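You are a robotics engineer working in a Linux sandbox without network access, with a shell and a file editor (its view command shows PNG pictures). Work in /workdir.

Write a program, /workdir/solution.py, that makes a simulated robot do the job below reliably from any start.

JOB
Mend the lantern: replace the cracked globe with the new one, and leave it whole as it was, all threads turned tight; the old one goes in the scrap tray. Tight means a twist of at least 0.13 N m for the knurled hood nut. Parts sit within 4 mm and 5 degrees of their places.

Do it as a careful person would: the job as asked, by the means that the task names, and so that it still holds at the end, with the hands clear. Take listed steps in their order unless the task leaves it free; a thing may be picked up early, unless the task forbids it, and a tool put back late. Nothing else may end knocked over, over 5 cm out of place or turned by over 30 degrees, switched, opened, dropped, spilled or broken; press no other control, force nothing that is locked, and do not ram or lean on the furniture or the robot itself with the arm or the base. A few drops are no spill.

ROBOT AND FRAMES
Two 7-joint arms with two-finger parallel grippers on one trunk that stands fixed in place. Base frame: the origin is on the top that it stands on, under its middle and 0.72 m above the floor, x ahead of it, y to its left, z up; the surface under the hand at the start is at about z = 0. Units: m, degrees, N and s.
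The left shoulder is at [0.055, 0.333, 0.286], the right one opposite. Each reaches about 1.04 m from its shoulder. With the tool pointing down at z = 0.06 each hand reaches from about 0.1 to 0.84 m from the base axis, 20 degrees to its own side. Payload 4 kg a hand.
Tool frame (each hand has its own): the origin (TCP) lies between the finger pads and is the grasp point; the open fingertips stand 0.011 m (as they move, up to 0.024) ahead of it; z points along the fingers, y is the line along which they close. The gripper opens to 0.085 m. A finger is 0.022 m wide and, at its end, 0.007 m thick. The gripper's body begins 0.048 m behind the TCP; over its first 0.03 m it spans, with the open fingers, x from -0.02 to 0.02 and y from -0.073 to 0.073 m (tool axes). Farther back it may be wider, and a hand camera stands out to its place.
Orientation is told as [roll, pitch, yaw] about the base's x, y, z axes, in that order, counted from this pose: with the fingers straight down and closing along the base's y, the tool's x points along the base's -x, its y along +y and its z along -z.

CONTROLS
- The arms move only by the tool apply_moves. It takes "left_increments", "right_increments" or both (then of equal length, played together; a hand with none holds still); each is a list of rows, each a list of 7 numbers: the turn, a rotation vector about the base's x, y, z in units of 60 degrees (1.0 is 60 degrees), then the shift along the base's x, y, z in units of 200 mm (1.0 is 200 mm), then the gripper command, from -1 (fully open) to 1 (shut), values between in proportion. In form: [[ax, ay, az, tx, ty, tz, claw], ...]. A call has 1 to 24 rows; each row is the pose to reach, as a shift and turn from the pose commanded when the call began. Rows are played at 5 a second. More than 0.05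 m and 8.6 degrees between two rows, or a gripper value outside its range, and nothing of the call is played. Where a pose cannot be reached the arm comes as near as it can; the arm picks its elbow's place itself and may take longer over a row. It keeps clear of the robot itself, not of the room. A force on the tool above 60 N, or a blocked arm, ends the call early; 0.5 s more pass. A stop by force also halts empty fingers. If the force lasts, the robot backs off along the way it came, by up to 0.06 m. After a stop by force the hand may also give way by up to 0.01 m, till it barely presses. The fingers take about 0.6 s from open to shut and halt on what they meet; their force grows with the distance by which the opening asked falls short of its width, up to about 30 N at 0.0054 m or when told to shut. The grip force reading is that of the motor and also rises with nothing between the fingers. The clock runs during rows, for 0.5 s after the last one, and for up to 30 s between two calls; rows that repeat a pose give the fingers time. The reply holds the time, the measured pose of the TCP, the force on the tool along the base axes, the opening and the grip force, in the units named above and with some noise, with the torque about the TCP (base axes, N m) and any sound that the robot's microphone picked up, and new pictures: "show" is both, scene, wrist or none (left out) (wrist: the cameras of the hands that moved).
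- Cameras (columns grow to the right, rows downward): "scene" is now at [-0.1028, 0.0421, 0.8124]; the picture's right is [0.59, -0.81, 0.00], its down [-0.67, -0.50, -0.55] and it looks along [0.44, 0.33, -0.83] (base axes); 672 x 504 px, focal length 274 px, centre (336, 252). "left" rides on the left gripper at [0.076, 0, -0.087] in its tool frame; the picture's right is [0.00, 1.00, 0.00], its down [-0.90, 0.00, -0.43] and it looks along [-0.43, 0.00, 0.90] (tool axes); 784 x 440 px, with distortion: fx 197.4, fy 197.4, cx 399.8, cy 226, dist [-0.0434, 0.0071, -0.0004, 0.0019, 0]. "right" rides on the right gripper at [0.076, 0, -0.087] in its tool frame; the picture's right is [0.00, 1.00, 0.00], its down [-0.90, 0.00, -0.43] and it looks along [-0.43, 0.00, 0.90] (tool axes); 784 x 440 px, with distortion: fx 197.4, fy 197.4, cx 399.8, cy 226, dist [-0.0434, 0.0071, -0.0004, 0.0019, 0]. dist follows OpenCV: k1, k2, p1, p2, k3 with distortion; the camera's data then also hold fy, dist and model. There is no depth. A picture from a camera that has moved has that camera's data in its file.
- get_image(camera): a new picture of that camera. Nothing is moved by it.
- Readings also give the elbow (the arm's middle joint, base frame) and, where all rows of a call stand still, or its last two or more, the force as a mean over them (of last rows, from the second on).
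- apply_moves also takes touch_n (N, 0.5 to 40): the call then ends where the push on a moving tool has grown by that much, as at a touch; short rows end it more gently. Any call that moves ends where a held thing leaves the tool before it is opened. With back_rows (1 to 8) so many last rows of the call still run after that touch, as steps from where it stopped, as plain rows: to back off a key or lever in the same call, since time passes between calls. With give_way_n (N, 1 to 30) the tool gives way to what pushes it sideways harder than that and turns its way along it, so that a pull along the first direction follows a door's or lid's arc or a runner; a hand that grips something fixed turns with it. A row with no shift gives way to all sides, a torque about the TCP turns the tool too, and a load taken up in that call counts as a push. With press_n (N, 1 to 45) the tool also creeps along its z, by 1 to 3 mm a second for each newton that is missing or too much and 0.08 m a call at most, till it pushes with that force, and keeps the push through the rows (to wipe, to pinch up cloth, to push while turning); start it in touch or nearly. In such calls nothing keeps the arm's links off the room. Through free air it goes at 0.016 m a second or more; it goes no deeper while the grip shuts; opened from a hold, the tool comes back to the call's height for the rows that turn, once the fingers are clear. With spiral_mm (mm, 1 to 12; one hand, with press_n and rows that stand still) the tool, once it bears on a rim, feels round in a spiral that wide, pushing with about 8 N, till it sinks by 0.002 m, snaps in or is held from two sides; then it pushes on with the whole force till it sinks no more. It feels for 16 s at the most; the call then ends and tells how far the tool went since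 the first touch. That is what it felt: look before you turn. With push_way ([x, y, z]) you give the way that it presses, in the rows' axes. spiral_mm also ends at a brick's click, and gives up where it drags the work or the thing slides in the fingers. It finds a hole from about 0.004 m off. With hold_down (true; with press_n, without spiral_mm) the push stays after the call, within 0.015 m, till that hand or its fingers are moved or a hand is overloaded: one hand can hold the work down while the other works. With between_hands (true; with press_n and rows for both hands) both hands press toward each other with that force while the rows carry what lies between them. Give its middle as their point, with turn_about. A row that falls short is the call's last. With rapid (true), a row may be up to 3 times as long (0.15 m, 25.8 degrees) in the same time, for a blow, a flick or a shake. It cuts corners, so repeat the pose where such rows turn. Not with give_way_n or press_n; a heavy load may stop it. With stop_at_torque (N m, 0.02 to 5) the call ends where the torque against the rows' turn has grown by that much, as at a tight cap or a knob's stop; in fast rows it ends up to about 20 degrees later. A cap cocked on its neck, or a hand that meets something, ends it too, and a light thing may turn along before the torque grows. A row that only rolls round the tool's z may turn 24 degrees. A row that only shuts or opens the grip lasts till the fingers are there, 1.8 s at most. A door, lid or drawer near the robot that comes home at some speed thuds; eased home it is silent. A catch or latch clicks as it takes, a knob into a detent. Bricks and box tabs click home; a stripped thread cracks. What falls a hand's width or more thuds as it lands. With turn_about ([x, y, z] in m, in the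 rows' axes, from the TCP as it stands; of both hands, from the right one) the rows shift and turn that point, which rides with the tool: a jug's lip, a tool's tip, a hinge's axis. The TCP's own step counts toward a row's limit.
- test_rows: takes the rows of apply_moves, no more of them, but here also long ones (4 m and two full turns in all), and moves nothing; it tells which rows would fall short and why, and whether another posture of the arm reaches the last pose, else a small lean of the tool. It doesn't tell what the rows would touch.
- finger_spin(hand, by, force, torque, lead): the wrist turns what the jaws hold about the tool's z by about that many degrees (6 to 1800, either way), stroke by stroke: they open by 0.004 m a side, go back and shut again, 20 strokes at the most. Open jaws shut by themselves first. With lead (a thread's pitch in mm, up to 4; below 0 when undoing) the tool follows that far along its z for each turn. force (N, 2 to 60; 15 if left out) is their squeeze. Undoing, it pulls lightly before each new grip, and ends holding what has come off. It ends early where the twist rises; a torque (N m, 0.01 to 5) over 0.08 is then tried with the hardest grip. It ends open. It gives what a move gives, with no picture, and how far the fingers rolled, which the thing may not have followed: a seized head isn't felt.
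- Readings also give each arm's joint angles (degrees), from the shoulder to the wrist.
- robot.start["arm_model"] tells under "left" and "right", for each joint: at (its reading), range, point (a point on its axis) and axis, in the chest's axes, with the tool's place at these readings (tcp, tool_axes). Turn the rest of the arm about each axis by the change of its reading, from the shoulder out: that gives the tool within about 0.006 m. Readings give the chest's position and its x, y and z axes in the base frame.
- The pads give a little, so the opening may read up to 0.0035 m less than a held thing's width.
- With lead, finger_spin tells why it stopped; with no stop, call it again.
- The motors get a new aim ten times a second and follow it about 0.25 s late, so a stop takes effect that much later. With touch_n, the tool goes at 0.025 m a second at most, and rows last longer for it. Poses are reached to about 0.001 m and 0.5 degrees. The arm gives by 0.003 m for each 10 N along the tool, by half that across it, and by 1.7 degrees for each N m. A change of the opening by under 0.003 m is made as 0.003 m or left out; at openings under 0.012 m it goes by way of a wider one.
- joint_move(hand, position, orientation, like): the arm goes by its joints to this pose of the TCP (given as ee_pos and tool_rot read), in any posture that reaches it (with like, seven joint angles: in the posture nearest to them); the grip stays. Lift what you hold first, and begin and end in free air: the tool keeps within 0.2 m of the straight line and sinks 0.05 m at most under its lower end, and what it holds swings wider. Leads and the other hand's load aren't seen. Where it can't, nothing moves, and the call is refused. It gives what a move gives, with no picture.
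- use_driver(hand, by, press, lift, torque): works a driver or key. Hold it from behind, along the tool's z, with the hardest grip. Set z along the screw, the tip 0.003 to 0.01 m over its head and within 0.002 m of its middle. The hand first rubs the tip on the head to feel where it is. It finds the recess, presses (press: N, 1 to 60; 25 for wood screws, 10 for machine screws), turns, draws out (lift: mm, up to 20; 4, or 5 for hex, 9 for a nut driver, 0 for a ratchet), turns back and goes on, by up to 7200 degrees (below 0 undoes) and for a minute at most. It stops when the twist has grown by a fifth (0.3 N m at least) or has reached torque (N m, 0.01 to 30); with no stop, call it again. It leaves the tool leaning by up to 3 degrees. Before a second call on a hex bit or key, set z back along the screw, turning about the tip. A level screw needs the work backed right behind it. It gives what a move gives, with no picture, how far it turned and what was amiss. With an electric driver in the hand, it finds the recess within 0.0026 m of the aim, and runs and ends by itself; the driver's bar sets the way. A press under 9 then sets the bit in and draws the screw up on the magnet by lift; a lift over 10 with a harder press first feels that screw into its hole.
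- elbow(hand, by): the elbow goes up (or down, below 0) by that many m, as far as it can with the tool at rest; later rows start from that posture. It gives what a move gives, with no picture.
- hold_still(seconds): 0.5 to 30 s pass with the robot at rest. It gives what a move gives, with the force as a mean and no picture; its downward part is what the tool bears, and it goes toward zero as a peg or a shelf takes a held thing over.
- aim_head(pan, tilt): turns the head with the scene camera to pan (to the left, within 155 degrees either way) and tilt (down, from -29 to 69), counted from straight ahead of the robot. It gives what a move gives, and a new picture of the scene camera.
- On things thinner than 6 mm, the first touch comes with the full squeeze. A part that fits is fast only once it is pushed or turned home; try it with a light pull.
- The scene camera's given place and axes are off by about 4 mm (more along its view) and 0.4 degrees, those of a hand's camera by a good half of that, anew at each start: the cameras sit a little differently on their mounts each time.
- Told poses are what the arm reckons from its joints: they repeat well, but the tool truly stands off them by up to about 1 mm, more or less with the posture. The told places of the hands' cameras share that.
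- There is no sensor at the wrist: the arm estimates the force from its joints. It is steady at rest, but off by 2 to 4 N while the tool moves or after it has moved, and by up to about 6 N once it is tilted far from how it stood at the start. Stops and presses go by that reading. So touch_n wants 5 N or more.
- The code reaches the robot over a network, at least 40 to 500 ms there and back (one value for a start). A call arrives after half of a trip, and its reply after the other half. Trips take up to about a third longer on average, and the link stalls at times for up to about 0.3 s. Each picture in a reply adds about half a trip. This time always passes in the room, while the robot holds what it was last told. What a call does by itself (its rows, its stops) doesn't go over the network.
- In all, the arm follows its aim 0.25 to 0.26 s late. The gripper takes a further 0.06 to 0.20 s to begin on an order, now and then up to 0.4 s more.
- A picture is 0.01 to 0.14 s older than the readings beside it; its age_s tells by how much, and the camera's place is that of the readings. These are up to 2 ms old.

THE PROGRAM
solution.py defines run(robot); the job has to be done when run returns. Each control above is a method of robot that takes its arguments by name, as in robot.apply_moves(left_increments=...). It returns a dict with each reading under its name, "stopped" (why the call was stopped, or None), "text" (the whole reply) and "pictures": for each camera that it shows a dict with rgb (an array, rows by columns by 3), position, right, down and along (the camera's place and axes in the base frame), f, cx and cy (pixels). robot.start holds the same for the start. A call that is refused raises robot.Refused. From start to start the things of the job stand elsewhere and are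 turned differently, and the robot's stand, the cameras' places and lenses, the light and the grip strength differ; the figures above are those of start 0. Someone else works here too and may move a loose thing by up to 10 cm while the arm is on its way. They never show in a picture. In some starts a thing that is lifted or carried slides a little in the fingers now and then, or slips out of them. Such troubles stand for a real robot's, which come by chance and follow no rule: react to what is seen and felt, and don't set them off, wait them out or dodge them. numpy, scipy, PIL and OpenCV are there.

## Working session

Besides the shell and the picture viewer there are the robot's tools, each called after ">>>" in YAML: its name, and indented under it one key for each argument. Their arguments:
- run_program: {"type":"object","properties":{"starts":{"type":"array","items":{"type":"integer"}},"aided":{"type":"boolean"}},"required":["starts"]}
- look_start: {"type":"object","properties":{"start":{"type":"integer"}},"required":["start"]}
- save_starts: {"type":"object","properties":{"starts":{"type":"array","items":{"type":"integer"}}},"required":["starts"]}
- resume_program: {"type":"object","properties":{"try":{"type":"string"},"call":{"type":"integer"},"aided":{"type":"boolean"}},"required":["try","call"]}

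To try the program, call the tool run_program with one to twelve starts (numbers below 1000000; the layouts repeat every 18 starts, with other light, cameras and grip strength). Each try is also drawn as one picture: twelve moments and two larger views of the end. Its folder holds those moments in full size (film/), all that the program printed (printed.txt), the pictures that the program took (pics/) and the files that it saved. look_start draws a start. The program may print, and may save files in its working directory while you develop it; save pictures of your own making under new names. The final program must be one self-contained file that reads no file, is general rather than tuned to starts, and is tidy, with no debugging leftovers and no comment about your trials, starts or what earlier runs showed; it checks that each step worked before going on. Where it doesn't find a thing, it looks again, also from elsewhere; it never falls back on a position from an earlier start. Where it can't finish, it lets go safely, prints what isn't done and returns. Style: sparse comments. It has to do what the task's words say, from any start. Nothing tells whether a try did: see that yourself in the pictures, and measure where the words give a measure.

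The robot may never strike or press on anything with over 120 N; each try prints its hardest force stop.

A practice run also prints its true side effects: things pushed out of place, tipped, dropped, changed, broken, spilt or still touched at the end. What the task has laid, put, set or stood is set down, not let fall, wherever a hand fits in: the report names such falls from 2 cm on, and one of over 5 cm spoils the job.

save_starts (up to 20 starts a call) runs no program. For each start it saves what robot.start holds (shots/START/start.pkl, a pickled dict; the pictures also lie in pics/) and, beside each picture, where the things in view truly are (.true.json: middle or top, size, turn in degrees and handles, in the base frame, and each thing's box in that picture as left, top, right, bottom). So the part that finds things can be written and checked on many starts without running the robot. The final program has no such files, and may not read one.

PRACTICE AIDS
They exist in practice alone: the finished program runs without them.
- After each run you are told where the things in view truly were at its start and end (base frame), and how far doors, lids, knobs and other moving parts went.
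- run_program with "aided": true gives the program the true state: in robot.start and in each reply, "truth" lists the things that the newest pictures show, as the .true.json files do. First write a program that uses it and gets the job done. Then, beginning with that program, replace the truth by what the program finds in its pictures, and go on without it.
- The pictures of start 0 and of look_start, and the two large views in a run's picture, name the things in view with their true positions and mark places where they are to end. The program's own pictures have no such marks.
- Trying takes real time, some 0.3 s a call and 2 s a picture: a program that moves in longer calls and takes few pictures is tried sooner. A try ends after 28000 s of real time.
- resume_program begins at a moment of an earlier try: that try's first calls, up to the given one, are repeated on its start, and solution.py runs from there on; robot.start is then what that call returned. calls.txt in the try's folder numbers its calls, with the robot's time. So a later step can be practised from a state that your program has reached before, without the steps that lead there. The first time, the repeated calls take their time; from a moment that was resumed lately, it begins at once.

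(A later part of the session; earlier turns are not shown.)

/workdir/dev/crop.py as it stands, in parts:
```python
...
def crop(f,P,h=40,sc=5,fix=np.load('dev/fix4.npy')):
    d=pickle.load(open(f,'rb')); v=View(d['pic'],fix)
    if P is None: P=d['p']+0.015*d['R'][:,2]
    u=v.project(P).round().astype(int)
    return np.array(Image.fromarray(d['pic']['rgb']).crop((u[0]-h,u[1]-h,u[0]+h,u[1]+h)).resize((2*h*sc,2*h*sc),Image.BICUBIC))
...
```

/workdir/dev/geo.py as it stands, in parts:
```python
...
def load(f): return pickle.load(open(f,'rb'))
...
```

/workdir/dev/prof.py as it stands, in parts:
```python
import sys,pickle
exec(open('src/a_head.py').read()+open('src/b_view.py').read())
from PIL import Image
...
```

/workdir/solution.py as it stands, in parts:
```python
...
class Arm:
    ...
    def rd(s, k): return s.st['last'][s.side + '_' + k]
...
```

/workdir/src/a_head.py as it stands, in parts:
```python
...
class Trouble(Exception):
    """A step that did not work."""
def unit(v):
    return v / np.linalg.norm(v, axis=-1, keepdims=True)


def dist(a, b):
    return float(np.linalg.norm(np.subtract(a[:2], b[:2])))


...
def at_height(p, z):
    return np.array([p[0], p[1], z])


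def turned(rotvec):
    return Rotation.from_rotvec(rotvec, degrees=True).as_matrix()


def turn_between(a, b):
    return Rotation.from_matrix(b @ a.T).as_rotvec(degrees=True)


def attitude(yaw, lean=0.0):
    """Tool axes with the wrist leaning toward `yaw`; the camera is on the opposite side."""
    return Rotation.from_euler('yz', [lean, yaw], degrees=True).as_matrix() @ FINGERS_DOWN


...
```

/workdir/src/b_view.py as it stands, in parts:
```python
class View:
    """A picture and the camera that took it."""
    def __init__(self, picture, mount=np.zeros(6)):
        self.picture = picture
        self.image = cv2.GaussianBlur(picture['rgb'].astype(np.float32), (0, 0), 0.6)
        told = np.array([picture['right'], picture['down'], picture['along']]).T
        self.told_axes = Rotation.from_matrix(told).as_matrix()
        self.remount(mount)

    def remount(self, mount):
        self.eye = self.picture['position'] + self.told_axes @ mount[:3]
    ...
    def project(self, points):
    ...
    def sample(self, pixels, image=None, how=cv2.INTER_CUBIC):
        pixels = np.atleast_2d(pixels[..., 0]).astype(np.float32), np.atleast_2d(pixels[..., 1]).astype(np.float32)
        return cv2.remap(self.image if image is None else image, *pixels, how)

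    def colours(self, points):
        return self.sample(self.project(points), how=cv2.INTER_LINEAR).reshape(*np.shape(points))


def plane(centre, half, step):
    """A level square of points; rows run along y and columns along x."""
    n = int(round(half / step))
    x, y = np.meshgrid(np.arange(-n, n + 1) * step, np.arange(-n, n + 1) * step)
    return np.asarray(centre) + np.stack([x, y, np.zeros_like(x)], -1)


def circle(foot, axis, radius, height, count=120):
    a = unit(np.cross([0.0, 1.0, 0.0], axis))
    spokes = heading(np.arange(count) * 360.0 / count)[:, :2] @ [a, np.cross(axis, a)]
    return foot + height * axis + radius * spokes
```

View /tmp/a.png

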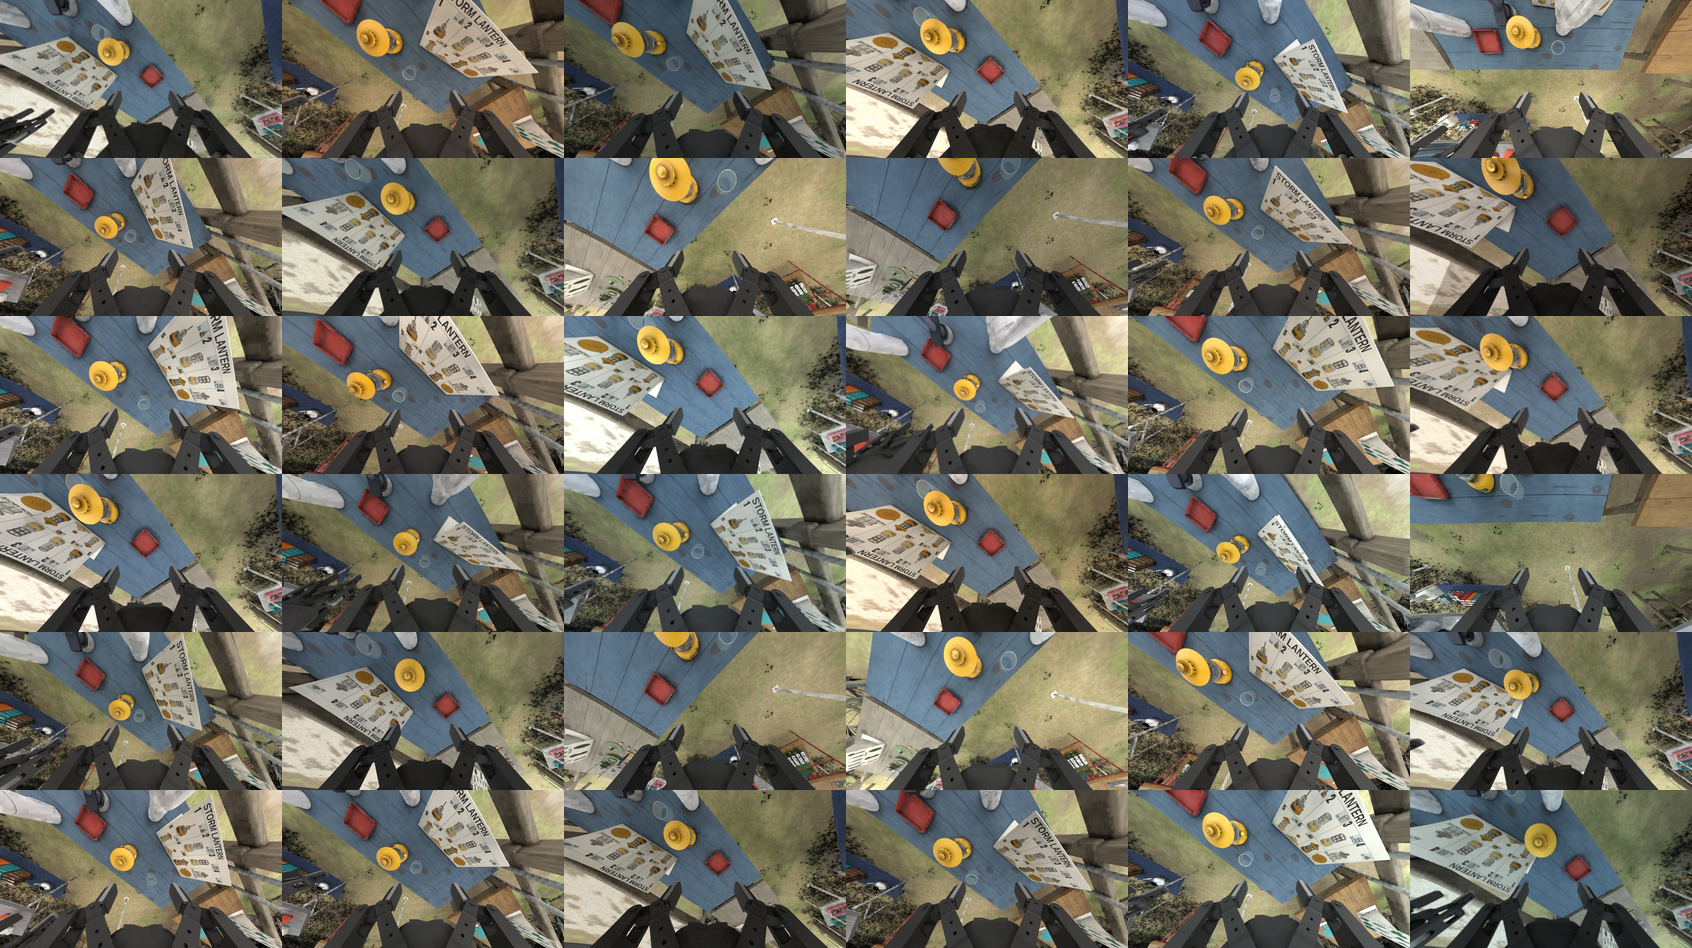

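```bash
cd /workdir && cat > dev/lib.py <<'E'
import sys,pickle,json,glob
for _f in sorted(glob.glob('/workdir/src/*.py')): exec(compile(open(_f).read(),_f,'exec'))
from PIL import Image
def start(s): return pickle.load(open(f'/workdir/shots/{s}/start.pkl','rb'))
def truth(s):
    T={}
    for ss in (s%18,s%18+18,s):
      for c in ('scene','left','right'):
        j=json.load(open(f'/workdir/shots/{ss}/pics/000_{c}.true.json'))
        for t in (j if isinstance(j,list) else j.get('things',j.get('truth'))): T[t['name']]=t
    return T
def save(ims,cols,name='/tmp/a.png'):
    ims=[np.clip(i,0,255).astype(np.uint8) for i in ims]; ims=[np.dstack([i]*3) if i.ndim==2 else i for i in ims]
    ims+=[0*ims[0]]*(-len(ims)%cols)
    Image.fromarray(np.vstack([np.hstack(ims[i:i+cols]) for i in range(0,len(ims),cols)])).save(name)
E
python - <<'E'
exec(open('dev/lib.py').read())
rows=[]
for s in range(36):
    st=start(s); T=truth(s); c=np.array(T['lantern hood']['centre'])
    for cam in ('scene','left','right'):
        v=View(st['pictures'][cam])
        h=np.median(v.colours(circle(at_height(c,0),UP,.045,.186)),0)
        col=v.colours(plane(at_height(c,0),.25,.005)).reshape(-1,3); b=np.median(col[(col[:,2]>1.25*col[:,0])&(col[:,2]>50)],0)
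        rows.append(np.r_[s,h,b])
rows=np.array(rows); np.set_printoptions(precision=2,suppress=True,linewidth=150)
for nm,x in (('hood',rows[:,1:4]),('bench',rows[:,4:7])):
    print(nm,np.percentile(x,[0,5,50,95,100],axis=0).T.tolist().__repr__()[:0],'R',np.percentile(x[:,0],[0,5,50,95,100]),'G/R',np.percentile(x[:,1]/x[:,0],[0,5,50,95,100]),'B/R',np.percentile(x[:,2]/x[:,0],[0,5,50,95,100]))
print([ (s,np.abs(np.array(truth(s)['globe']['centre'])-truth(s-18)['globe']['centre']).max().round(3)) for s in (18,19,20,21)], start(18)['left_ee_pos'],start(0)['left_ee_pos'])
E
```

```text
hood  R [  0.     0.   214.62 253.63 254.86] G/R [nan nan nan nan nan] B/R [nan nan nan nan nan]
bench  R [ 57.16  61.07  75.36  95.77 101.13] G/R [1.15 1.17 1.22 1.27 1.35] B/R [1.27 1.32 1.38 1.5  1.62]
[(18, np.float64(0.0)), (19, np.float64(0.0)), (20, np.float64(0.0)), (21, np.float64(0.0))] [0.3875, 0.4996, 0.4009] [0.3093, 0.4466, 0.4552]<stdin>:12: RuntimeWarning: invalid value encountered in divide
```

```bash
cd /workdir && cat > src/c_fit.py <<'E'
def is_bench(c):
    return (c[..., 2] > 1.16 * c[..., 0]) & (c[..., 2] > 1.02 * c[..., 1]) & (c[..., 1] > c[..., 0]) & (c[..., 2] > 40)


def is_yellow(c):
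    return (c[..., 0] > 1.45 * c[..., 2]) & (c[..., 1] > 0.62 * c[..., 0]) & (c[..., 1] < 0.97 * c[..., 0]) & (c[..., 0] > 95)


def is_red(c):
    return (c[..., 0] > 1.6 * c[..., 1]) & (c[..., 0] > 1.5 * c[..., 2]) & (c[..., 0] > 50)


def is_steel(c):
    return (c.min(-1) > 0.76 * c.max(-1)) & (c[..., 0] > 100)


def is_glass(c):
    return (c[..., 2] > 0.9 * c[..., 0]) & (c[..., 2] > 50)


@dataclass(frozen=True)
class Part:
    """A round part. Heights count from its foot; a ring is (radius, height, edge), where edge is
    1 if the inside is lighter, -1 if it is darker and 0 for any change of colour."""
    name: str
    seat: float
    height: float
    radius: float
    rings: tuple
    face: tuple
    grip_height: float
    width: float
    opening: float


GLOBE_RINGS = ((0.0405, 0.078, 1), (0.0375, 0.078, -1), (0.0375, 0.0, -1))
NUT = Part('hood nut', 0.213, 0.0165, 0.012, ((0.012, 0.0155, 1),), (0.005, 0.016, is_yellow), 0.0255, 0.023, 0.045)
HOOD = Part('hood', 0.177, 0.036, 0.064, ((0.064, 0.001, 0), (0.0037, 0.036, -1)), (0.05, 0.008, is_yellow), 0.0445, 0.0517, 0.072)
BAFFLE = Part('heat baffle', 0.173, 0.036, 0.045, ((0.045, 0.003, 1), (0.0125, 0.036, 1), (0.0057, 0.036, -1)), (0.037, 0.004, is_steel), 0.0415, 0.0239, 0.048)
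GUARD = Part('globe guard', 0.09, 0.083, 0.047, ((0.0467, 0.0825, 1), (0.0335, 0.083, -1)), (0.04, 0.083, is_steel), 0.081, 0.0157, 0.026)
OLD_GLOBE = Part('cracked globe', 0.09, 0.078, 0.0405, GLOBE_RINGS[:2], (0.039, 0.078, is_glass), 0.065, 0.08, FULL_OPEN)
NEW_GLOBE = Part('new globe', 0.09, 0.078, 0.0405, GLOBE_RINGS, (0.02, 0.03, is_glass), 0.065, 0.08, FULL_OPEN)

STANDING = np.array([0.004, 0.004, 0.0006, 0.05, 0.05, 0.15])
LOOSE = np.array([0.004, 0.004, 0.004, 4.0, 4.0, 0.15])


@dataclass
class Sighting:
    foot: np.ndarray
    axis: np.ndarray
    support: float


def finger_reach(width):
    return 0.011 + np.sqrt(0.05715 ** 2 - (width / 2 - 0.0054) ** 2) - 0.0435


def mask_gripper(view, p, R, width):
    """Marks the pixels that the hand's own gripper hides."""
    def slab(x, y0, y1, z):
        return [[sx * x, y, z] for sx in (-1, 1) for y in (y0, y1)]

    tip, gap = finger_reach(width), width / 2
    knuckle = slab(0.014, gap + 0.001, gap + 0.023, tip - 0.04)
    solids = [slab(0.0115, gap - 0.001, gap + 0.008, tip) + slab(0.0115, gap - 0.001, gap + 0.01, tip - 0.038),
              slab(0.014, gap + 0.004, gap + 0.012, tip - 0.022) + knuckle + slab(0.014, gap + 0.01, gap + 0.032, tip - 0.055),
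              slab(0.02, gap + 0.001, gap + 0.032, tip - 0.042) + slab(0.02, 0.006, 0.04, -0.065),
              slab(0.019, 0.0, 0.036, -0.048) + slab(0.03, 0.0, 0.036, -0.07)]
    view.hidden = np.zeros(view.image.shape[:2], np.uint8)
    for solid in solids:
        for side in (-1, 1):
            outline = view.project(p + np.multiply(solid, [1, side, 1]) @ R.T)
            cv2.fillConvexPoly(view.hidden, cv2.convexHull(outline.round().astype(np.int32)), 1)


def trace(view, points, reach, edge):
    """Finds the edge near a closed curve: its pixels, normals, and which are found and visible."""
    pixels = view.project(points)
    along = np.roll(pixels, -1, 0) - np.roll(pixels, 1, 0)
    normal = unit(along[:, ::-1] * [1, -1] + 1e-9)
    normal *= np.sign(np.sum(normal * (pixels - pixels.mean(0))))
    steps = np.arange(-reach - 1, reach + 1.01, 0.25)
    profile = view.sample(pixels[:, None] + steps[:, None] * normal[:, None])
    change, steps = profile[:, :-4] - profile[:, 4:], steps[2:-2]
    strength = edge * change @ [1.0, 0.5, 0.1] if edge else np.linalg.norm(change, axis=-1)
    k = np.argmax(strength * (1 - 0.3 * (steps / (reach + 1)) ** 2), 1).clip(1, len(steps) - 2)
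    a, b, c = (strength[np.arange(len(k)), k + i] for i in (-1, 0, 1))
    offset = steps[k] + 0.25 * np.clip(0.5 * (a - c) / np.minimum(a - 2 * b + c, -1e-6), -1, 1)
    visible = view.shows(pixels)
    return pixels + offset[:, None] * normal, normal, visible & (b > 4) & (np.abs(offset) < reach), visible


def adjust(misses, slack, x, scale):
    """Robust least squares on pixel misses, with `slack` as the spread expected of each unknown."""
    def cost(x):
        e = misses(x)
        return np.r_[np.sign(e) * scale * np.sqrt(np.log1p((e / scale) ** 2)), 0.5 * x / slack]
    return least_squares(cost, x, x_scale=slack, max_nfev=15).x


def fit_part(views, part, foot, axis=UP, slack=STANDING, reaches=(5, 3, 1.5, 1.5)):
    """Fits the part's rings to the pictures, starting from a rough pose."""
    pairs = [(view, ring) for view in views for ring in part.rings]
    pivot = part.rings[0][1]

    def pose(x):
        tilted = turned([x[3], x[4], 0]) @ axis
        return foot + x[:3] + pivot * (axis - tilted), tilted

    def outline(x, ring):
        return circle(*pose(x), ring[0], ring[1], 120 if ring[0] > 0.02 else 60)

    def misses(x):
        return np.concatenate([(np.sum((view.project(outline(x, ring)) - pixels) * normal, 1) + x[5] * (ring[2] or 1))[found]
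                               for (view, ring), (pixels, normal, found, _) in zip(pairs, marks)])

    x = np.zeros(6)
    for reach in reaches:
        marks = [trace(view, outline(x, ring), reach, ring[2]) for view, ring in pairs]
        x = adjust(misses, slack, x, max(0.3, reach / 5))
    visible = sum(mark[3].sum() for mark in marks)
    support = np.sum(np.abs(misses(x)) < 0.6) / max(visible, 25 * len(views))
    radius, height, has_colour = part.face
    face = circle(*pose(x), radius, height, 40)
    matches = np.concatenate([has_colour(view.colours(face))[view.shows(view.project(face))] for view in views])
    return Sighting(*pose(x), float(support) if matches.sum() > 0.6 * len(matches) else 0.0)


def ring_scores(view, points, radius, step):
    """How well a ring of this radius is outlined round each of the points of a plane."""
    colours = view.colours(points)
    gx, gy = (cv2.Sobel(colours, cv2.CV_32F, *order) / 8 for order in ((1, 0), (0, 1)))
    field = np.sum((gx + 1j * gy) ** 2, -1) / (np.sum(gx ** 2 + gy ** 2, -1) + 12)
    field *= view.shows(view.project(points))
    x, y, _ = np.moveaxis(plane(np.zeros(3), radius + 3 * step, step), -1, 0)
    weight = np.exp(-0.5 * ((np.hypot(x, y) - radius) / (0.8 * step)) ** 2)
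    return fftconvolve(field, weight * np.exp(-2j * np.arctan2(y, x)) / weight.sum(), 'same').real


def search_part(views, part, near, within, step=0.0015):
    """The upright places round `near` that look most like the part, best first."""
    radius, height, _ = part.rings[0]
    points = plane(near + height * UP, within + radius + 3 * step, step)
    score = sum(ring_scores(view, points, radius, step) for view in views)
    score[np.linalg.norm(points[..., :2] - near[:2], axis=-1) > within] = -np.inf
    peaks = np.argwhere((score == ndimage.maximum_filter(score, 9)) & (score > 0.15))
    peaks = sorted(map(tuple, peaks), key=lambda peak: -score[peak])[:6]
    sightings = [fit_part(views, part, points[peak] - height * UP, reaches=(3, 1.5, 1.5)) for peak in peaks]
    return sorted(sightings, key=lambda sighting: -sighting.support)


def calibrate(views, foot):
    """The camera's mounting error and the hood's place, from several views of the hood's rim."""
    radius, height, edge = HOOD.rings[0]
    slack = np.array([0.003, 0.003, 0.008, 0.3, 0.3, 0.3, 0.006, 0.006, 0.2])

    def rim(x):
        for view in views:
            view.remount(x[:6])
        return circle(foot + [x[6], x[7], 0], UP, radius, height)

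    def misses(x):
        points = rim(x)
        return np.concatenate([(np.sum((view.project(points) - pixels) * normal, 1) + x[8])[found]
                               for view, (pixels, normal, found, _) in zip(views, marks)])

    x = np.zeros(9)
    for reach in (12, 6, 3, 1.5, 1.5):
        points = rim(x)
        marks = [trace(view, points, reach, edge) for view in views]
        x = adjust(misses, slack, x, max(0.3, reach / 5))
    support = np.sum(np.abs(misses(x)) < 0.6) / (120 * len(views))
    return x[:6], Sighting(foot + [x[6], x[7], 0], UP, support)


def locate_rod(views, near):
    """The top of the centre rod. Each view tells only how far it lies to the side."""
    top = at_height(near, ROD_TOP)
    for half in (0.012, 0.006):
        rows, sides = [], []
        for view in views:
            across = unit(np.cross(UP, view.eye - top))
            steps = np.arange(-half, half + 1e-6, 0.0002)
            colours = view.colours(top + steps[:, None] * across - np.linspace(0.001, 0.006, 6)[:, None, None] * UP)
            brass = np.mean((colours[..., 0] - colours[..., 2]) / (colours[..., 0] + colours[..., 2] + 20), 0)
            peak = np.argmax(ndimage.uniform_filter1d(brass, 25))
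            if brass[peak] < 0.12:
                return None
            ends = []
            for way in (-1, 1):
                run = brass[peak::way]
                level = (np.median(run[:10]) + run.min()) / 2
                k = np.argmax(run < level)
                if k == 0 or run.min() > 0.1:
                    return None
                ends.append(steps[peak] + way * 0.0002 * (k - (level - run[k]) / (run[k - 1] - run[k])))
            if not 0.004 < ends[1] - ends[0] < 0.009:
                return None
            rows.append(across[:2])
            sides.append(np.mean(ends))
        top = top + np.r_[np.linalg.lstsq(rows, sides, rcond=0.1)[0], 0]
    return at_height(top, 0)


E
python - <<'E'
import re
s=open('src/b_view.py').read()
s=s.replace("""        self.remount(mount)

    def remount""","""        self.hidden = np.zeros(self.image.shape[:2], np.uint8)
        self.remount(mount)

    def remount""")
s=s.replace("""    def colours(self""","""    def shows(self, pixels):
        rows, columns = self.hidden.shape
        inside = np.all((pixels > 2) & (pixels < [columns - 3, rows - 3]), -1)
        return inside & (self.sample(pixels, self.hidden, cv2.INTER_NEAREST).reshape(inside.shape) == 0)

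    def colours(self""")
open('src/b_view.py','w').write(s)
E
cat >> dev/lib.py <<'E'
FIX4=np.array([-.00038,-.00075,-.0077,.08,.17,.04])
np.set_printoptions(precision=2,suppress=True,linewidth=170)
def V(f,w=None,fix=FIX4):
    d=pickle.load(open('/workdir/runs/'+f+'.pkl','rb')); v=View(d['pic'],fix); v.d=d
    w=d.get('w',w)
    if w is not None: mask_gripper(v,d['p'],d['R'],w)
    return v
def show(v,part=None,s=None,P=None,h=80,size=400,mask=True):
    sc=size/(2*h)
    u=v.project(P if P is not None else s.foot+s.axis*part.rings[0][1]).round().astype(int)
    rgb=v.picture['rgb'].copy()
    if mask: rgb[...,1]=np.where(v.hidden,np.minimum(rgb[...,1].astype(int)+40,255),rgb[...,1])
    im=np.array(Image.fromarray(rgb).crop((u[0]-h,u[1]-h,u[0]+h,u[1]+h)).resize((size,size),Image.BICUBIC))
    if part and s:
      for r,z,_ in part.rings:
        for p in (v.project(circle(s.foot,s.axis,r,z,40 if r>.02 else 12))-u+h+.5)*sc-.5: cv2.circle(im,tuple(p.round().astype(int)),1,(255,0,0),-1)
    return im
E
cat > dev/t1.py <<'E'
exec(open('dev/lib.py').read())
import time
ims=[]
C=[.3826,.2122]
for f,w,part,foot,sl in [('010_start4/fle0',.045,BAFFLE,[.263,.134,0],0),('010_start4/fle1',.024,BAFFLE,None,1),('010_start4/fle2',.024,BAFFLE,None,1),('006_start4/baf0',.07,BAFFLE,C+[.173],0),
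  ('010_start4/ood0',.07,HOOD,[.56,.248,0],0),('010_start4/ood1',.052,HOOD,None,1),('010_start4/ood2',.052,HOOD,None,1),('010_start4/nut0',.04,NUT,[.355,.056,0],0),('010_start4/nut1',.023,NUT,None,1),('010_start4/nut2',.023,NUT,None,1),
  ('009_start4/u0',.024,GUARD,C+[.09],0),('009_start4/u6',.024,GUARD,[.4215,.357,0],0),('009_start4/v1',.0157,GUARD,C+[.24],1),('009_start4/o1',.085,OLD_GLOBE,C+[.09],0),('009_start4/n0',.085,NEW_GLOBE,[.581,.36,0],0),('009_start4/n4',.08,NEW_GLOBE,None,1)]:
    v=V(f,w); t=time.time()
    if foot is None: foot=v.d['p']-UP*part.grip_height
    foot=np.array(foot)
    if sl: s=fit_part([v],part,foot,slack=LOOSE); o=''
    else:
        ss=search_part([v],part,foot,.15); s=ss[0]; o=[round(x.support,2) for x in ss[1:3]]
    print(f[-4:],part.name,(s.foot-foot)*1000,np.degrees(s.axis[:2]),round(s.support,2),o,round(time.time()-t,2))
    ims.append(show(v,part,s,h=40 if part is NUT else 100))
save(ims,4)
for fs in (['007_start4/g0'],['007_start4/g1'],['006_start4/baf0'],['006_start4/baf1'],['010_start4/fle4'],['007_start4/gs0'],['007_start4/gs1'],['009_start4/u1']):
    r=locate_rod([V(f) for f in fs],np.array(C)); print(fs,None if r is None else r*1000)
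E
python dev/t1.py
```

```text
fle0 heat baffle [ 0.59 -0.14 -0.16] [-0.02 -0.  ] 0.94 [0.0, 0.0] 0.55
fle1 heat baffle [ 0.92  0.16 -0.09] [-0.49  0.03] 0.87  0.06
fle2 heat baffle [ 0.14  0.26 -0.46] [-0.5   0.16] 0.74  0.08
baf0 heat baffle [ 0.12 -0.22 -0.44] [-0.02  0.  ] 0.79 [0.0, 0.0] 0.55
ood0 hood [-0.05 -0.53 -0.31] [0.02 0.01] 1.0 [0.3, 0.0] 0.41
ood1 hood [0.33 0.19 0.08] [0.13 0.03] 1.0  0.05
ood2 hood [0.49 0.18 0.07] [0.27 0.06] 0.93  0.05
nut0 hood nut [ 2.18 -0.51 -0.27] [-0. -0.] 1.0 [0.15, 0.0] 0.24
nut1 hood nut [ 2.68 -0.35 -4.03] [-0.31 -0.42] 1.0  0.03
nut2 hood nut [ 2.89 -0.03 -3.57] [-1.11 -0.7 ] 0.88  0.04
4/u0 globe guard [0.12 0.83 0.36] [-0. -0.] 0.75 [0.12, 0.0] 0.41
4/u6 globe guard [-1.37  0.4  -0.24] [-0. -0.] 0.92 [0.19, 0.09] 0.44
4/v1 globe guard [-3.19  0.55 -1.3 ] [1.14 0.85] 0.8  0.09
4/o1 cracked globe [0.06 0.15 0.1 ] [-0.  0.] 0.5 [0.14, 0.12] 0.46
4/n0 new globe [ 0.84  0.48 -2.  ] [-0.01 -0.01] 0.9 [0.1, 0.1] 0.59
4/n4 new globe [ 0.99  1.06 -1.47] [-0.32 -0.15] 0.83  0.11
['007_start4/g0'] [382.52 211.97   0.  ]
['007_start4/g1'] [382.57 212.11   0.  ]
['006_start4/baf0'] [382.55 212.07   0.  ]
['006_start4/baf1'] [382.56 212.09   0.  ]
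['010_start4/fle4'] [382.54 212.02   0.  ]
['007_start4/gs0'] [379.63 213.12   0.  ]
['007_start4/gs1'] [380.34 212.91   0.  ]
['009_start4/u1'] [382.32 212.88   0.  ]
```

View /tmp/a.png

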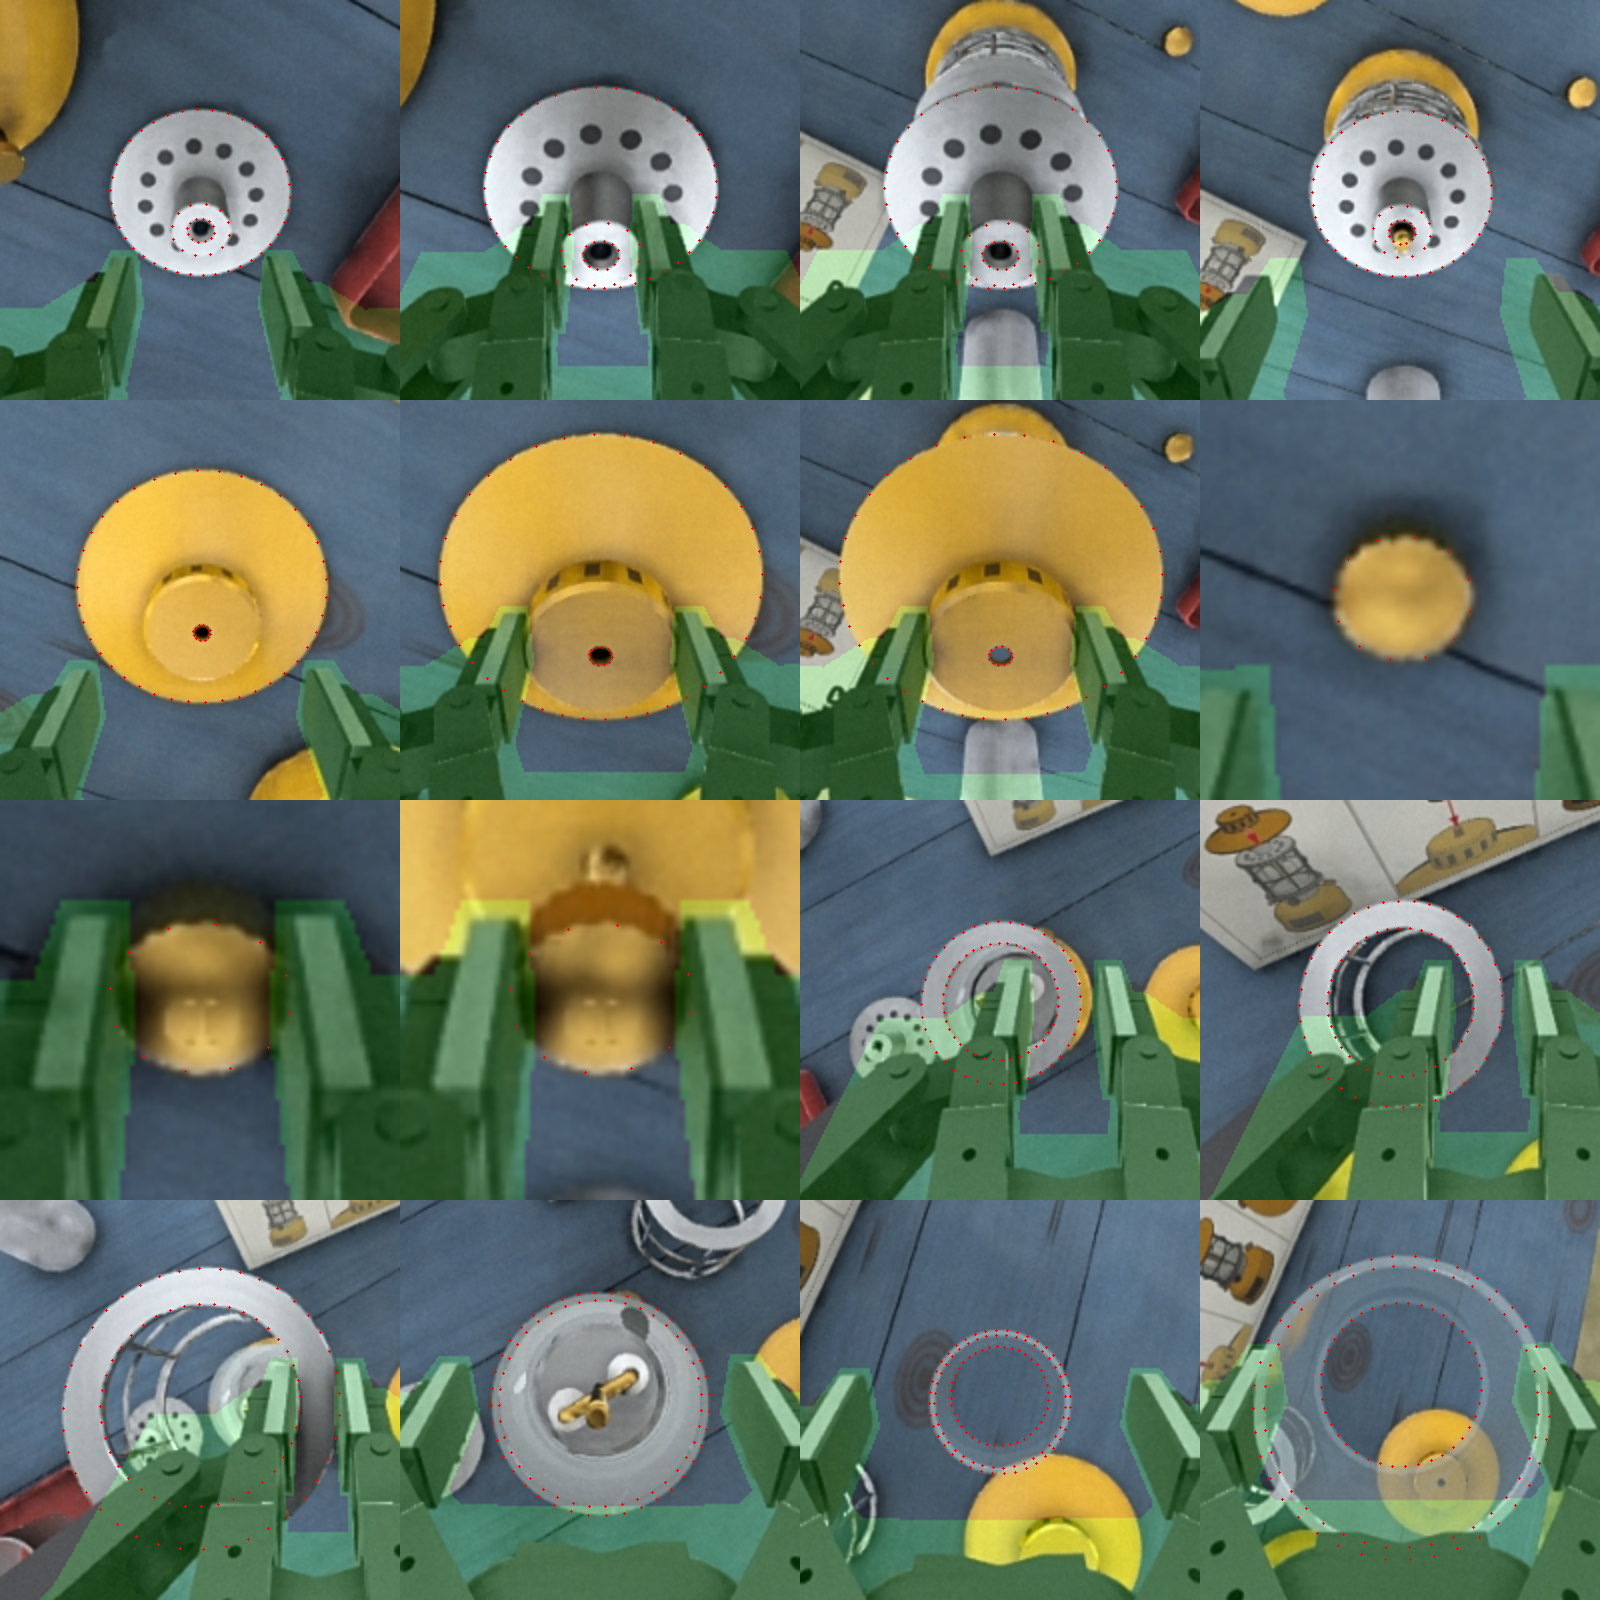

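```bash
cd /workdir && python - <<'E'
s=open('src/c_fit.py').read()
a=s.index("    tip, gap = finger_reach"); b=s.index("    view.hidden = np.zeros")
s=s[:a]+"""    tip, gap = finger_reach(width), width / 2
    solids = [slab(0.0115, gap - 0.0005, gap + 0.008, tip) + slab(0.0115, gap - 0.0005, gap + 0.01, tip - 0.038),
              slab(0.012, gap + 0.004, gap + 0.012, tip - 0.024) + slab(0.014, gap + 0.003, gap + 0.03, tip - 0.056),
              slab(0.02, gap + 0.001, gap + 0.013, tip - 0.04) + slab(0.02, 0.006, 0.02, -0.07),
              slab(0.014, gap + 0.015, gap + 0.031, tip - 0.052) + slab(0.016, 0.045, 0.075, -0.085),
              slab(0.018, 0.0, 0.02, -0.052) + slab(0.035, 0.0, 0.045, -0.085)]
"""+s[b:]
open('src/c_fit.py','w').write(s)
E
cat > src/d_arm.py <<'E'
class Link:
    """The robot with its newest readings."""

    def __init__(self, robot):
        self.robot, self.readings = robot, dict(robot.start)

    def call(self, control, **arguments):
        try:
            reply = getattr(self.robot, control)(**arguments)
        except self.robot.Refused as refusal:
            raise Trouble(f'{control} was refused: {refusal}') from None
        self.readings.update(reply)
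        return reply


class Arm:
    """One arm: its kinematic model, its readings and its plain moves."""

    def __init__(self, link, side):
        self.link, self.side = link, side
        model, chest = link.readings['arm_model'][side], np.array(link.readings['chest position'])
        self.zero, self.limits = np.array(model['at']), np.array(model['range'])
        self.pivots, self.hinges = np.array(model['point']) + chest, np.array(model['axis'])
        self.zero_pose = np.array(model['tcp']) + chest, np.array(model['tool_axes']).T
        self.base = at_height(self.pivots[0], 0)
        self.mount = np.zeros(6)
        self.claw = 1 - 2 * min(self.width, FULL_OPEN) / FULL_OPEN

    def reading(self, name):
        return np.array(self.link.readings[f'{self.side}_{name}'], float)

    @property
    def p(self):
        return self.reading('ee_pos')

    @property
    def R(self):
        return Rotation.from_euler('xyz', self.reading('tool_rot'), degrees=True).as_matrix() @ FINGERS_DOWN

    @property
    def width(self):
        return float(self.reading('grip_width'))

    @property
    def joints(self):
        return self.reading('joint angles')

    def forward(self, joints):
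        """The tool's pose, and a point and the direction of each joint's axis."""
        R, t, points, hinges = np.eye(3), np.zeros(3), [], []
        for turn, pivot, hinge in zip(turned(self.hinges * (joints - self.zero)[:, None]), self.pivots, self.hinges):
            points.append(R @ pivot + t)
            hinges.append(R @ hinge)
            t, R = t + R @ (pivot - turn @ pivot), R @ turn
        return R @ self.zero_pose[0] + t, R @ self.zero_pose[1], np.array(points), np.array(hinges)

    def rows(self, rows, **options):
        """Plays (turn, shift) rows. Returns why the call stopped, or None."""
        increments = [[*map(float, turn / 60), *map(float, shift / 0.2), float(self.claw)] for turn, shift in rows]
        reply = self.link.call('apply_moves', **{f'{self.side}_increments': increments}, **options)
        if 'out of reach' in reply['text']:
            raise Trouble(f'the {self.side} arm fell short of a pose')
        return reply['stopped']

    def follow(self, poses, **options):
        """Goes through these poses, counting each call from the measured pose."""
        for k in range(0, len(poses), 20):
            p, R = self.p, self.R
            stopped = self.rows([(turn_between(R, B), q - p) for q, B in poses[k:k + 20]], **options)
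            if stopped:
                return stopped
        return None

    def line(self, p, R=None, step=0.03, **options):
        start, begin = self.p, self.R
        turn = turn_between(begin, begin if R is None else R)
        count = int(np.ceil(max(np.linalg.norm(p - start) / step, np.linalg.norm(turn) / 7, 1)))
        shares = np.arange(1, count + 1) / count
        return self.follow([(start + s * (p - start), turned(s * turn) @ begin) for s in shares], **options)

    def settle(self, p, R, within=0.0003):
        """Works off what the joints' friction leaves of the way."""
        for _ in range(5):
            if dist(p, self.p) < within and abs(p[2] - self.p[2]) < 2 * within:
                return
            self.line(p, R)

    def grip(self, width):
        self.claw = 1 - 2 * width / FULL_OPEN
        return self.rows([(np.zeros(3), np.zeros(3))])

    def look(self):
        view = View(self.link.call('get_image', camera=self.side)['pictures'][self.side], self.mount)
        mask_gripper(view, self.p, self.R, self.width)
        return view


E
cat > dev/dbg.py <<'E'
import pickle, time
T0 = time.time()
np.set_printoptions(precision=2, suppress=True, linewidth=200)
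_call = Link.call
VERBOSE = [True]
def _logged(self, control, **a):
    r = _call(self, control, **a)
    self.n = getattr(self, 'n', 0) + 1
    if control == 'get_image':
        cam = a['camera']; rd = self.readings
        d = dict(pic=r['pictures'][cam], truth=r.get('truth'))
        if cam != 'scene':
            d.update(p=np.array(rd[cam + '_ee_pos']), w=rd[cam + '_grip_width'], R=Rotation.from_euler('xyz', rd[cam + '_tool_rot'], degrees=True).as_matrix() @ FINGERS_DOWN)
        pickle.dump(d, open(f'{self.n:03d}.pkl', 'wb'))
    elif control != 'test_rows':
        ex = [l[:260].replace('the force on the tool changed by as much as was asked', 'TOUCH').split('; the commanded')[0] for l in r['text'].split('\n') if not l.startswith(('left_', 'right_', 'time', 'chest', 'head', 'truth', 'left joints', 'right joints'))]
        side = a.get('hand') or ('right' if 'right_increments' in a else 'left')
        if VERBOSE[0] or ex:
            g = lambda k: np.array(r[f'{side}_{k}'])
            print(f"#{self.n} [{r['time']:.0f}] {control[:5]} {side[0]} p={(g('ee_pos')*1000).round(1).tolist()} r={r[side+'_tool_rot']} F={r[side+'_force']} Tz={g('torque')[2]} w={g('grip_width')*1000:.1f} q={g('joint angles').round().astype(int).tolist()}".replace(', ', ','), *ex)
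    return r
Link.call = _logged
def tr(link, *names):
    for t in link.readings.get('truth') or []:
        if t['name'] in names: print('    T', t['name'], t['centre'], t['yaw'], t['tilt'], t['foot_top_z'])
E
cat > dev/e9.py <<'E'
def run(robot):
    link = Link(robot); link.call('hold_still', seconds=0.5)
    L = Arm(link, 'left'); L.mount = np.array([-.00038,-.00075,-.0077,.08,.17,.04])
    C = np.array([0.3826, 0.2122, 0]); Y = 160; R = attitude(Y)
    G = ('heat baffle', 'lantern hood', 'knurled hood nut', 'storm lantern')
    link.call('joint_move', hand='left', position=[C[0], C[1], .33], orientation=[0, 0, Y], like=[20, 5, 0, 97, 0, 78, 0])
    def rod():
        L.grip(0.06); vs = []
        for y in (Y - 90, Y + 90, Y):
            L.line(C + .25 * UP, attitude(y)); vs.append(L.look())
        print('ROD', [np.round(locate_rod(v, C) * 1000, 2) if locate_rod(v, C) is not None else None for v in (vs, vs[:1] + vs[2:], vs[1:])])
        return locate_rod(vs, C)
    for part, P, zc in ((BAFFLE, [0.263, 0.134, 0], .221), (HOOD, [0.56, 0.248, 0], .187), (NUT, [0.355, 0.056, 0], .221)):
        if part is not NUT: C = rod()
        P = np.array(P)
        L.line(at_height(L.p, .3)); L.line(P + .3 * UP, R); L.grip(part.opening); L.line(P + (part.grip_height + .03) * UP, R)
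        s = search_part([L.look()], part, P, .05)[0]; print('SEEN', part.name, s.foot * 1000, s.support)
        if part is NUT:
            for y in (Y + 90, Y - 90):
                L.line(P + (part.grip_height + .03) * UP, attitude(y)); v = L.look(); s2 = search_part([v], part, P, .05)[0]; print('SEEN', s2.foot * 1000)
            L.line(P + (part.grip_height + .02) * UP, attitude(Y - 90, -25)); L.look(); L.line(P + (part.grip_height + .03) * UP, attitude(Y - 90))
            g = at_height(s2.foot, part.grip_height); L.line(g, attitude(Y - 90), step=.01); L.settle(g, attitude(Y - 90)); L.grip(0); L.grip(.04); s.foot = L.p
            L.line(L.p, R)
        g = at_height(s.foot, part.grip_height); L.line(g, R, step=.01); L.settle(g, R); L.grip(0)
        s = fit_part([L.look()], part, at_height(L.p, 0), slack=LOOSE); print('HELD0', (s.foot - L.p) @ L.R * 1000, np.degrees(s.axis[:2]), s.support)
        L.line(at_height(L.p, .3), R)
        s = fit_part([L.look()], part, L.p - part.grip_height * UP, slack=LOOSE); print('HELD1', (s.foot - L.p) @ L.R * 1000, np.degrees(s.axis[:2]), s.support)
        hole = (s.foot + s.axis * (0.036 if part is HOOD else 0.003) - L.p) @ L.R
        if part is NUT: hole = np.array([0, 0, part.grip_height])
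        aim = at_height(C - R @ hole, 0)
        L.line(aim + .3 * UP, R); L.line(aim + (.221 + part.grip_height + .008) * UP, R)
        g = aim + (zc + part.grip_height + .003) * UP; L.line(g, R, step=.01); L.settle(g, R); L.look(); tr(link, *G)
        L.line(aim + (part.seat + part.grip_height - .006) * UP, R, step=.003, touch_n=5); L.look(); tr(link, *G)
        if part is NUT: break
        L.grip(part.opening); L.line(C + .255 * UP, R)
        s = fit_part([L.look()], part, C + part.seat * UP, slack=LOOSE); print('SEATED', s.foot * 1000, np.degrees(s.axis[:2]), s.support); tr(link, *G)
E
cat > mk.sh <<'E'
#!/bin/bash
# mk.sh [extra files]: builds solution.py from src/ plus extras
cd /workdir; cat src/*.py "$@" > solution.py; python -m py_compile solution.py && wc -l solution.py
E
chmod +x mk.sh; ./mk.sh dev/dbg.py dev/e9.py
cat > dev/t2.py <<'E'
exec(open('dev/lib.py').read())
save([show(V(f,w),P=V(f).d['p'],h=200,size=400) for f,w in [('010_start4/fle1',.024),('009_start4/n1',.085),('009_start4/u6',.024),('010_start4/ood1',.052)]],4)
E
python dev/t2.py
```

```text
479 solution.py
```

>>> resume_program:
  try: "009_start4"
  call: 174
  aided: true

```text
start 4: the program crashed; ended at 439 s after 7 calls; force stops 0; side effects: none; picture: runs/012_start4/film.png
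truly, at the start (base frame, m): globe middle [0.581, 0.36, 0.039], turned 144.0 degrees; globe guard middle [0.382, 0.212, 0.132], turned 45.0 degrees; lantern hood middle [0.382, 0.212, 0.195], turned 45.0 degrees; knurled hood nut middle [0.382, 0.212, 0.221], turned 45.0 degrees; cracked globe middle [0.382, 0.212, 0.129], turned 45.0 degrees; scrap top [0.184, -0.014, 0.004], turned 45.0 degrees; storm lantern middle [0.38, 0.21, 0.11], turned 45.0 degrees; lantern leaflet middle [0.407, 0.552, 0.133], turned 39.0 degrees; scrap tray middle [0.184, -0.014, 0.015], turned 45.0 degrees
truly, at the end (base frame, m): globe middle [0.383, 0.212, 0.129], turned -171.0 degrees; globe guard middle [0.381, 0.213, 0.132], turned 44.0 degrees; heat baffle middle [0.263, 0.134, 0.018], turned 46.0 degrees; lantern hood middle [0.56, 0.248, 0.018], turned 46.0 degrees; knurled hood nut middle [0.355, 0.056, 0.008], turned -97.0 degrees; cracked globe middle [0.185, -0.014, 0.043], turned 20.0 degrees; scrap top [0.184, -0.014, 0.004], turned 45.0 degrees; storm lantern middle [0.38, 0.21, 0.11], turned 45.0 degrees; lantern leaflet middle [0.407, 0.552, 0.133], turned 39.0 degrees; scrap tray middle [0.184, -0.014, 0.015], turned 45.0 degrees
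#1 [417] hold_ l p=[420.4,213.5,303.0] r=[-0.2,35.2,-75.2] F=[1.0,-0.5,4.5] Tz=0.08 w=24.8 q=[50,29,25,81,14,96,-132]
#2 [424] joint l p=[383.2,212.7,330.4] r=[0.0,-0.1,160.1] F=[0.5,-1.4,1.4] Tz=-0.24 w=24.8 q=[22,5,3,97,0,78,0]
#3 [426] apply l p=[382.9,212.8,330.1] r=[0.0,-0.1,160.1] F=[0.3,-1.7,1.8] Tz=-0.12 w=60.8 q=[22,5,3,97,0,78,0]
#4 [430] apply l p=[382.1,212.5,249.6] r=[0.1,0.0,69.9] F=[0.1,-1.7,2.2] Tz=0.01 w=60.8 q=[15,9,-5,108,1,63,89]
#6 [436] apply l p=[382.9,211.5,250.8] r=[-0.2,0.0,-68.6] F=[-1.2,-1.6,0.8] Tz=0.02 w=60.8 q=[-35,46,-100,106,46,85,175]
#7 [438] apply l p=[380.4,210.7,248.3] r=[0.0,0.0,-95.6] F=[1.1,-0.5,2.1] Tz=-0.08 w=60.8 q=[-20,74,-126,108,60,117,175] left hand out of reach, approached as far as the arm can: row 5 (row 5: joint 6, 7 at its end (1 is at the shoulder); short by 0.002 m and 7.0 degrees)
Traceback (most recent call last):
  File "solution.py", line 457, in run
    if part is not NUT: C = rod()
                            ~~~^^
  File "solution.py", line 453, in rod
    L.line(C + .25 * UP, attitude(y)); vs.append(L.look())
    ~~~~~~^^^^^^^^^^^^^^^^^^^^^^^^^^^
  File "solution.py", line 400, in line
    return self.follow([(start + s * (p - start), turned(s * turn) @ begin) for s in shares], **options)
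           ~~~~~~~~~~~^^^^^^^^^^^^^^^^^^^^^^^^^^^^^^^^^^^^^^^^^^^^^^^^^^^^^^^^^^^^^^^^^^^^^^^^^^^^^^^^^^
  File "solution.py", line 390, in follow
    stopped = self.rows([(turn_between(R, B), q - p) for q, B in poses[k:k + 20]], **options)
  File "solution.py", line 383, in rows
    raise Trouble(f'the {self.side} arm fell short of a pose')
<run_path>.Trouble: the left arm fell short of a pose
```

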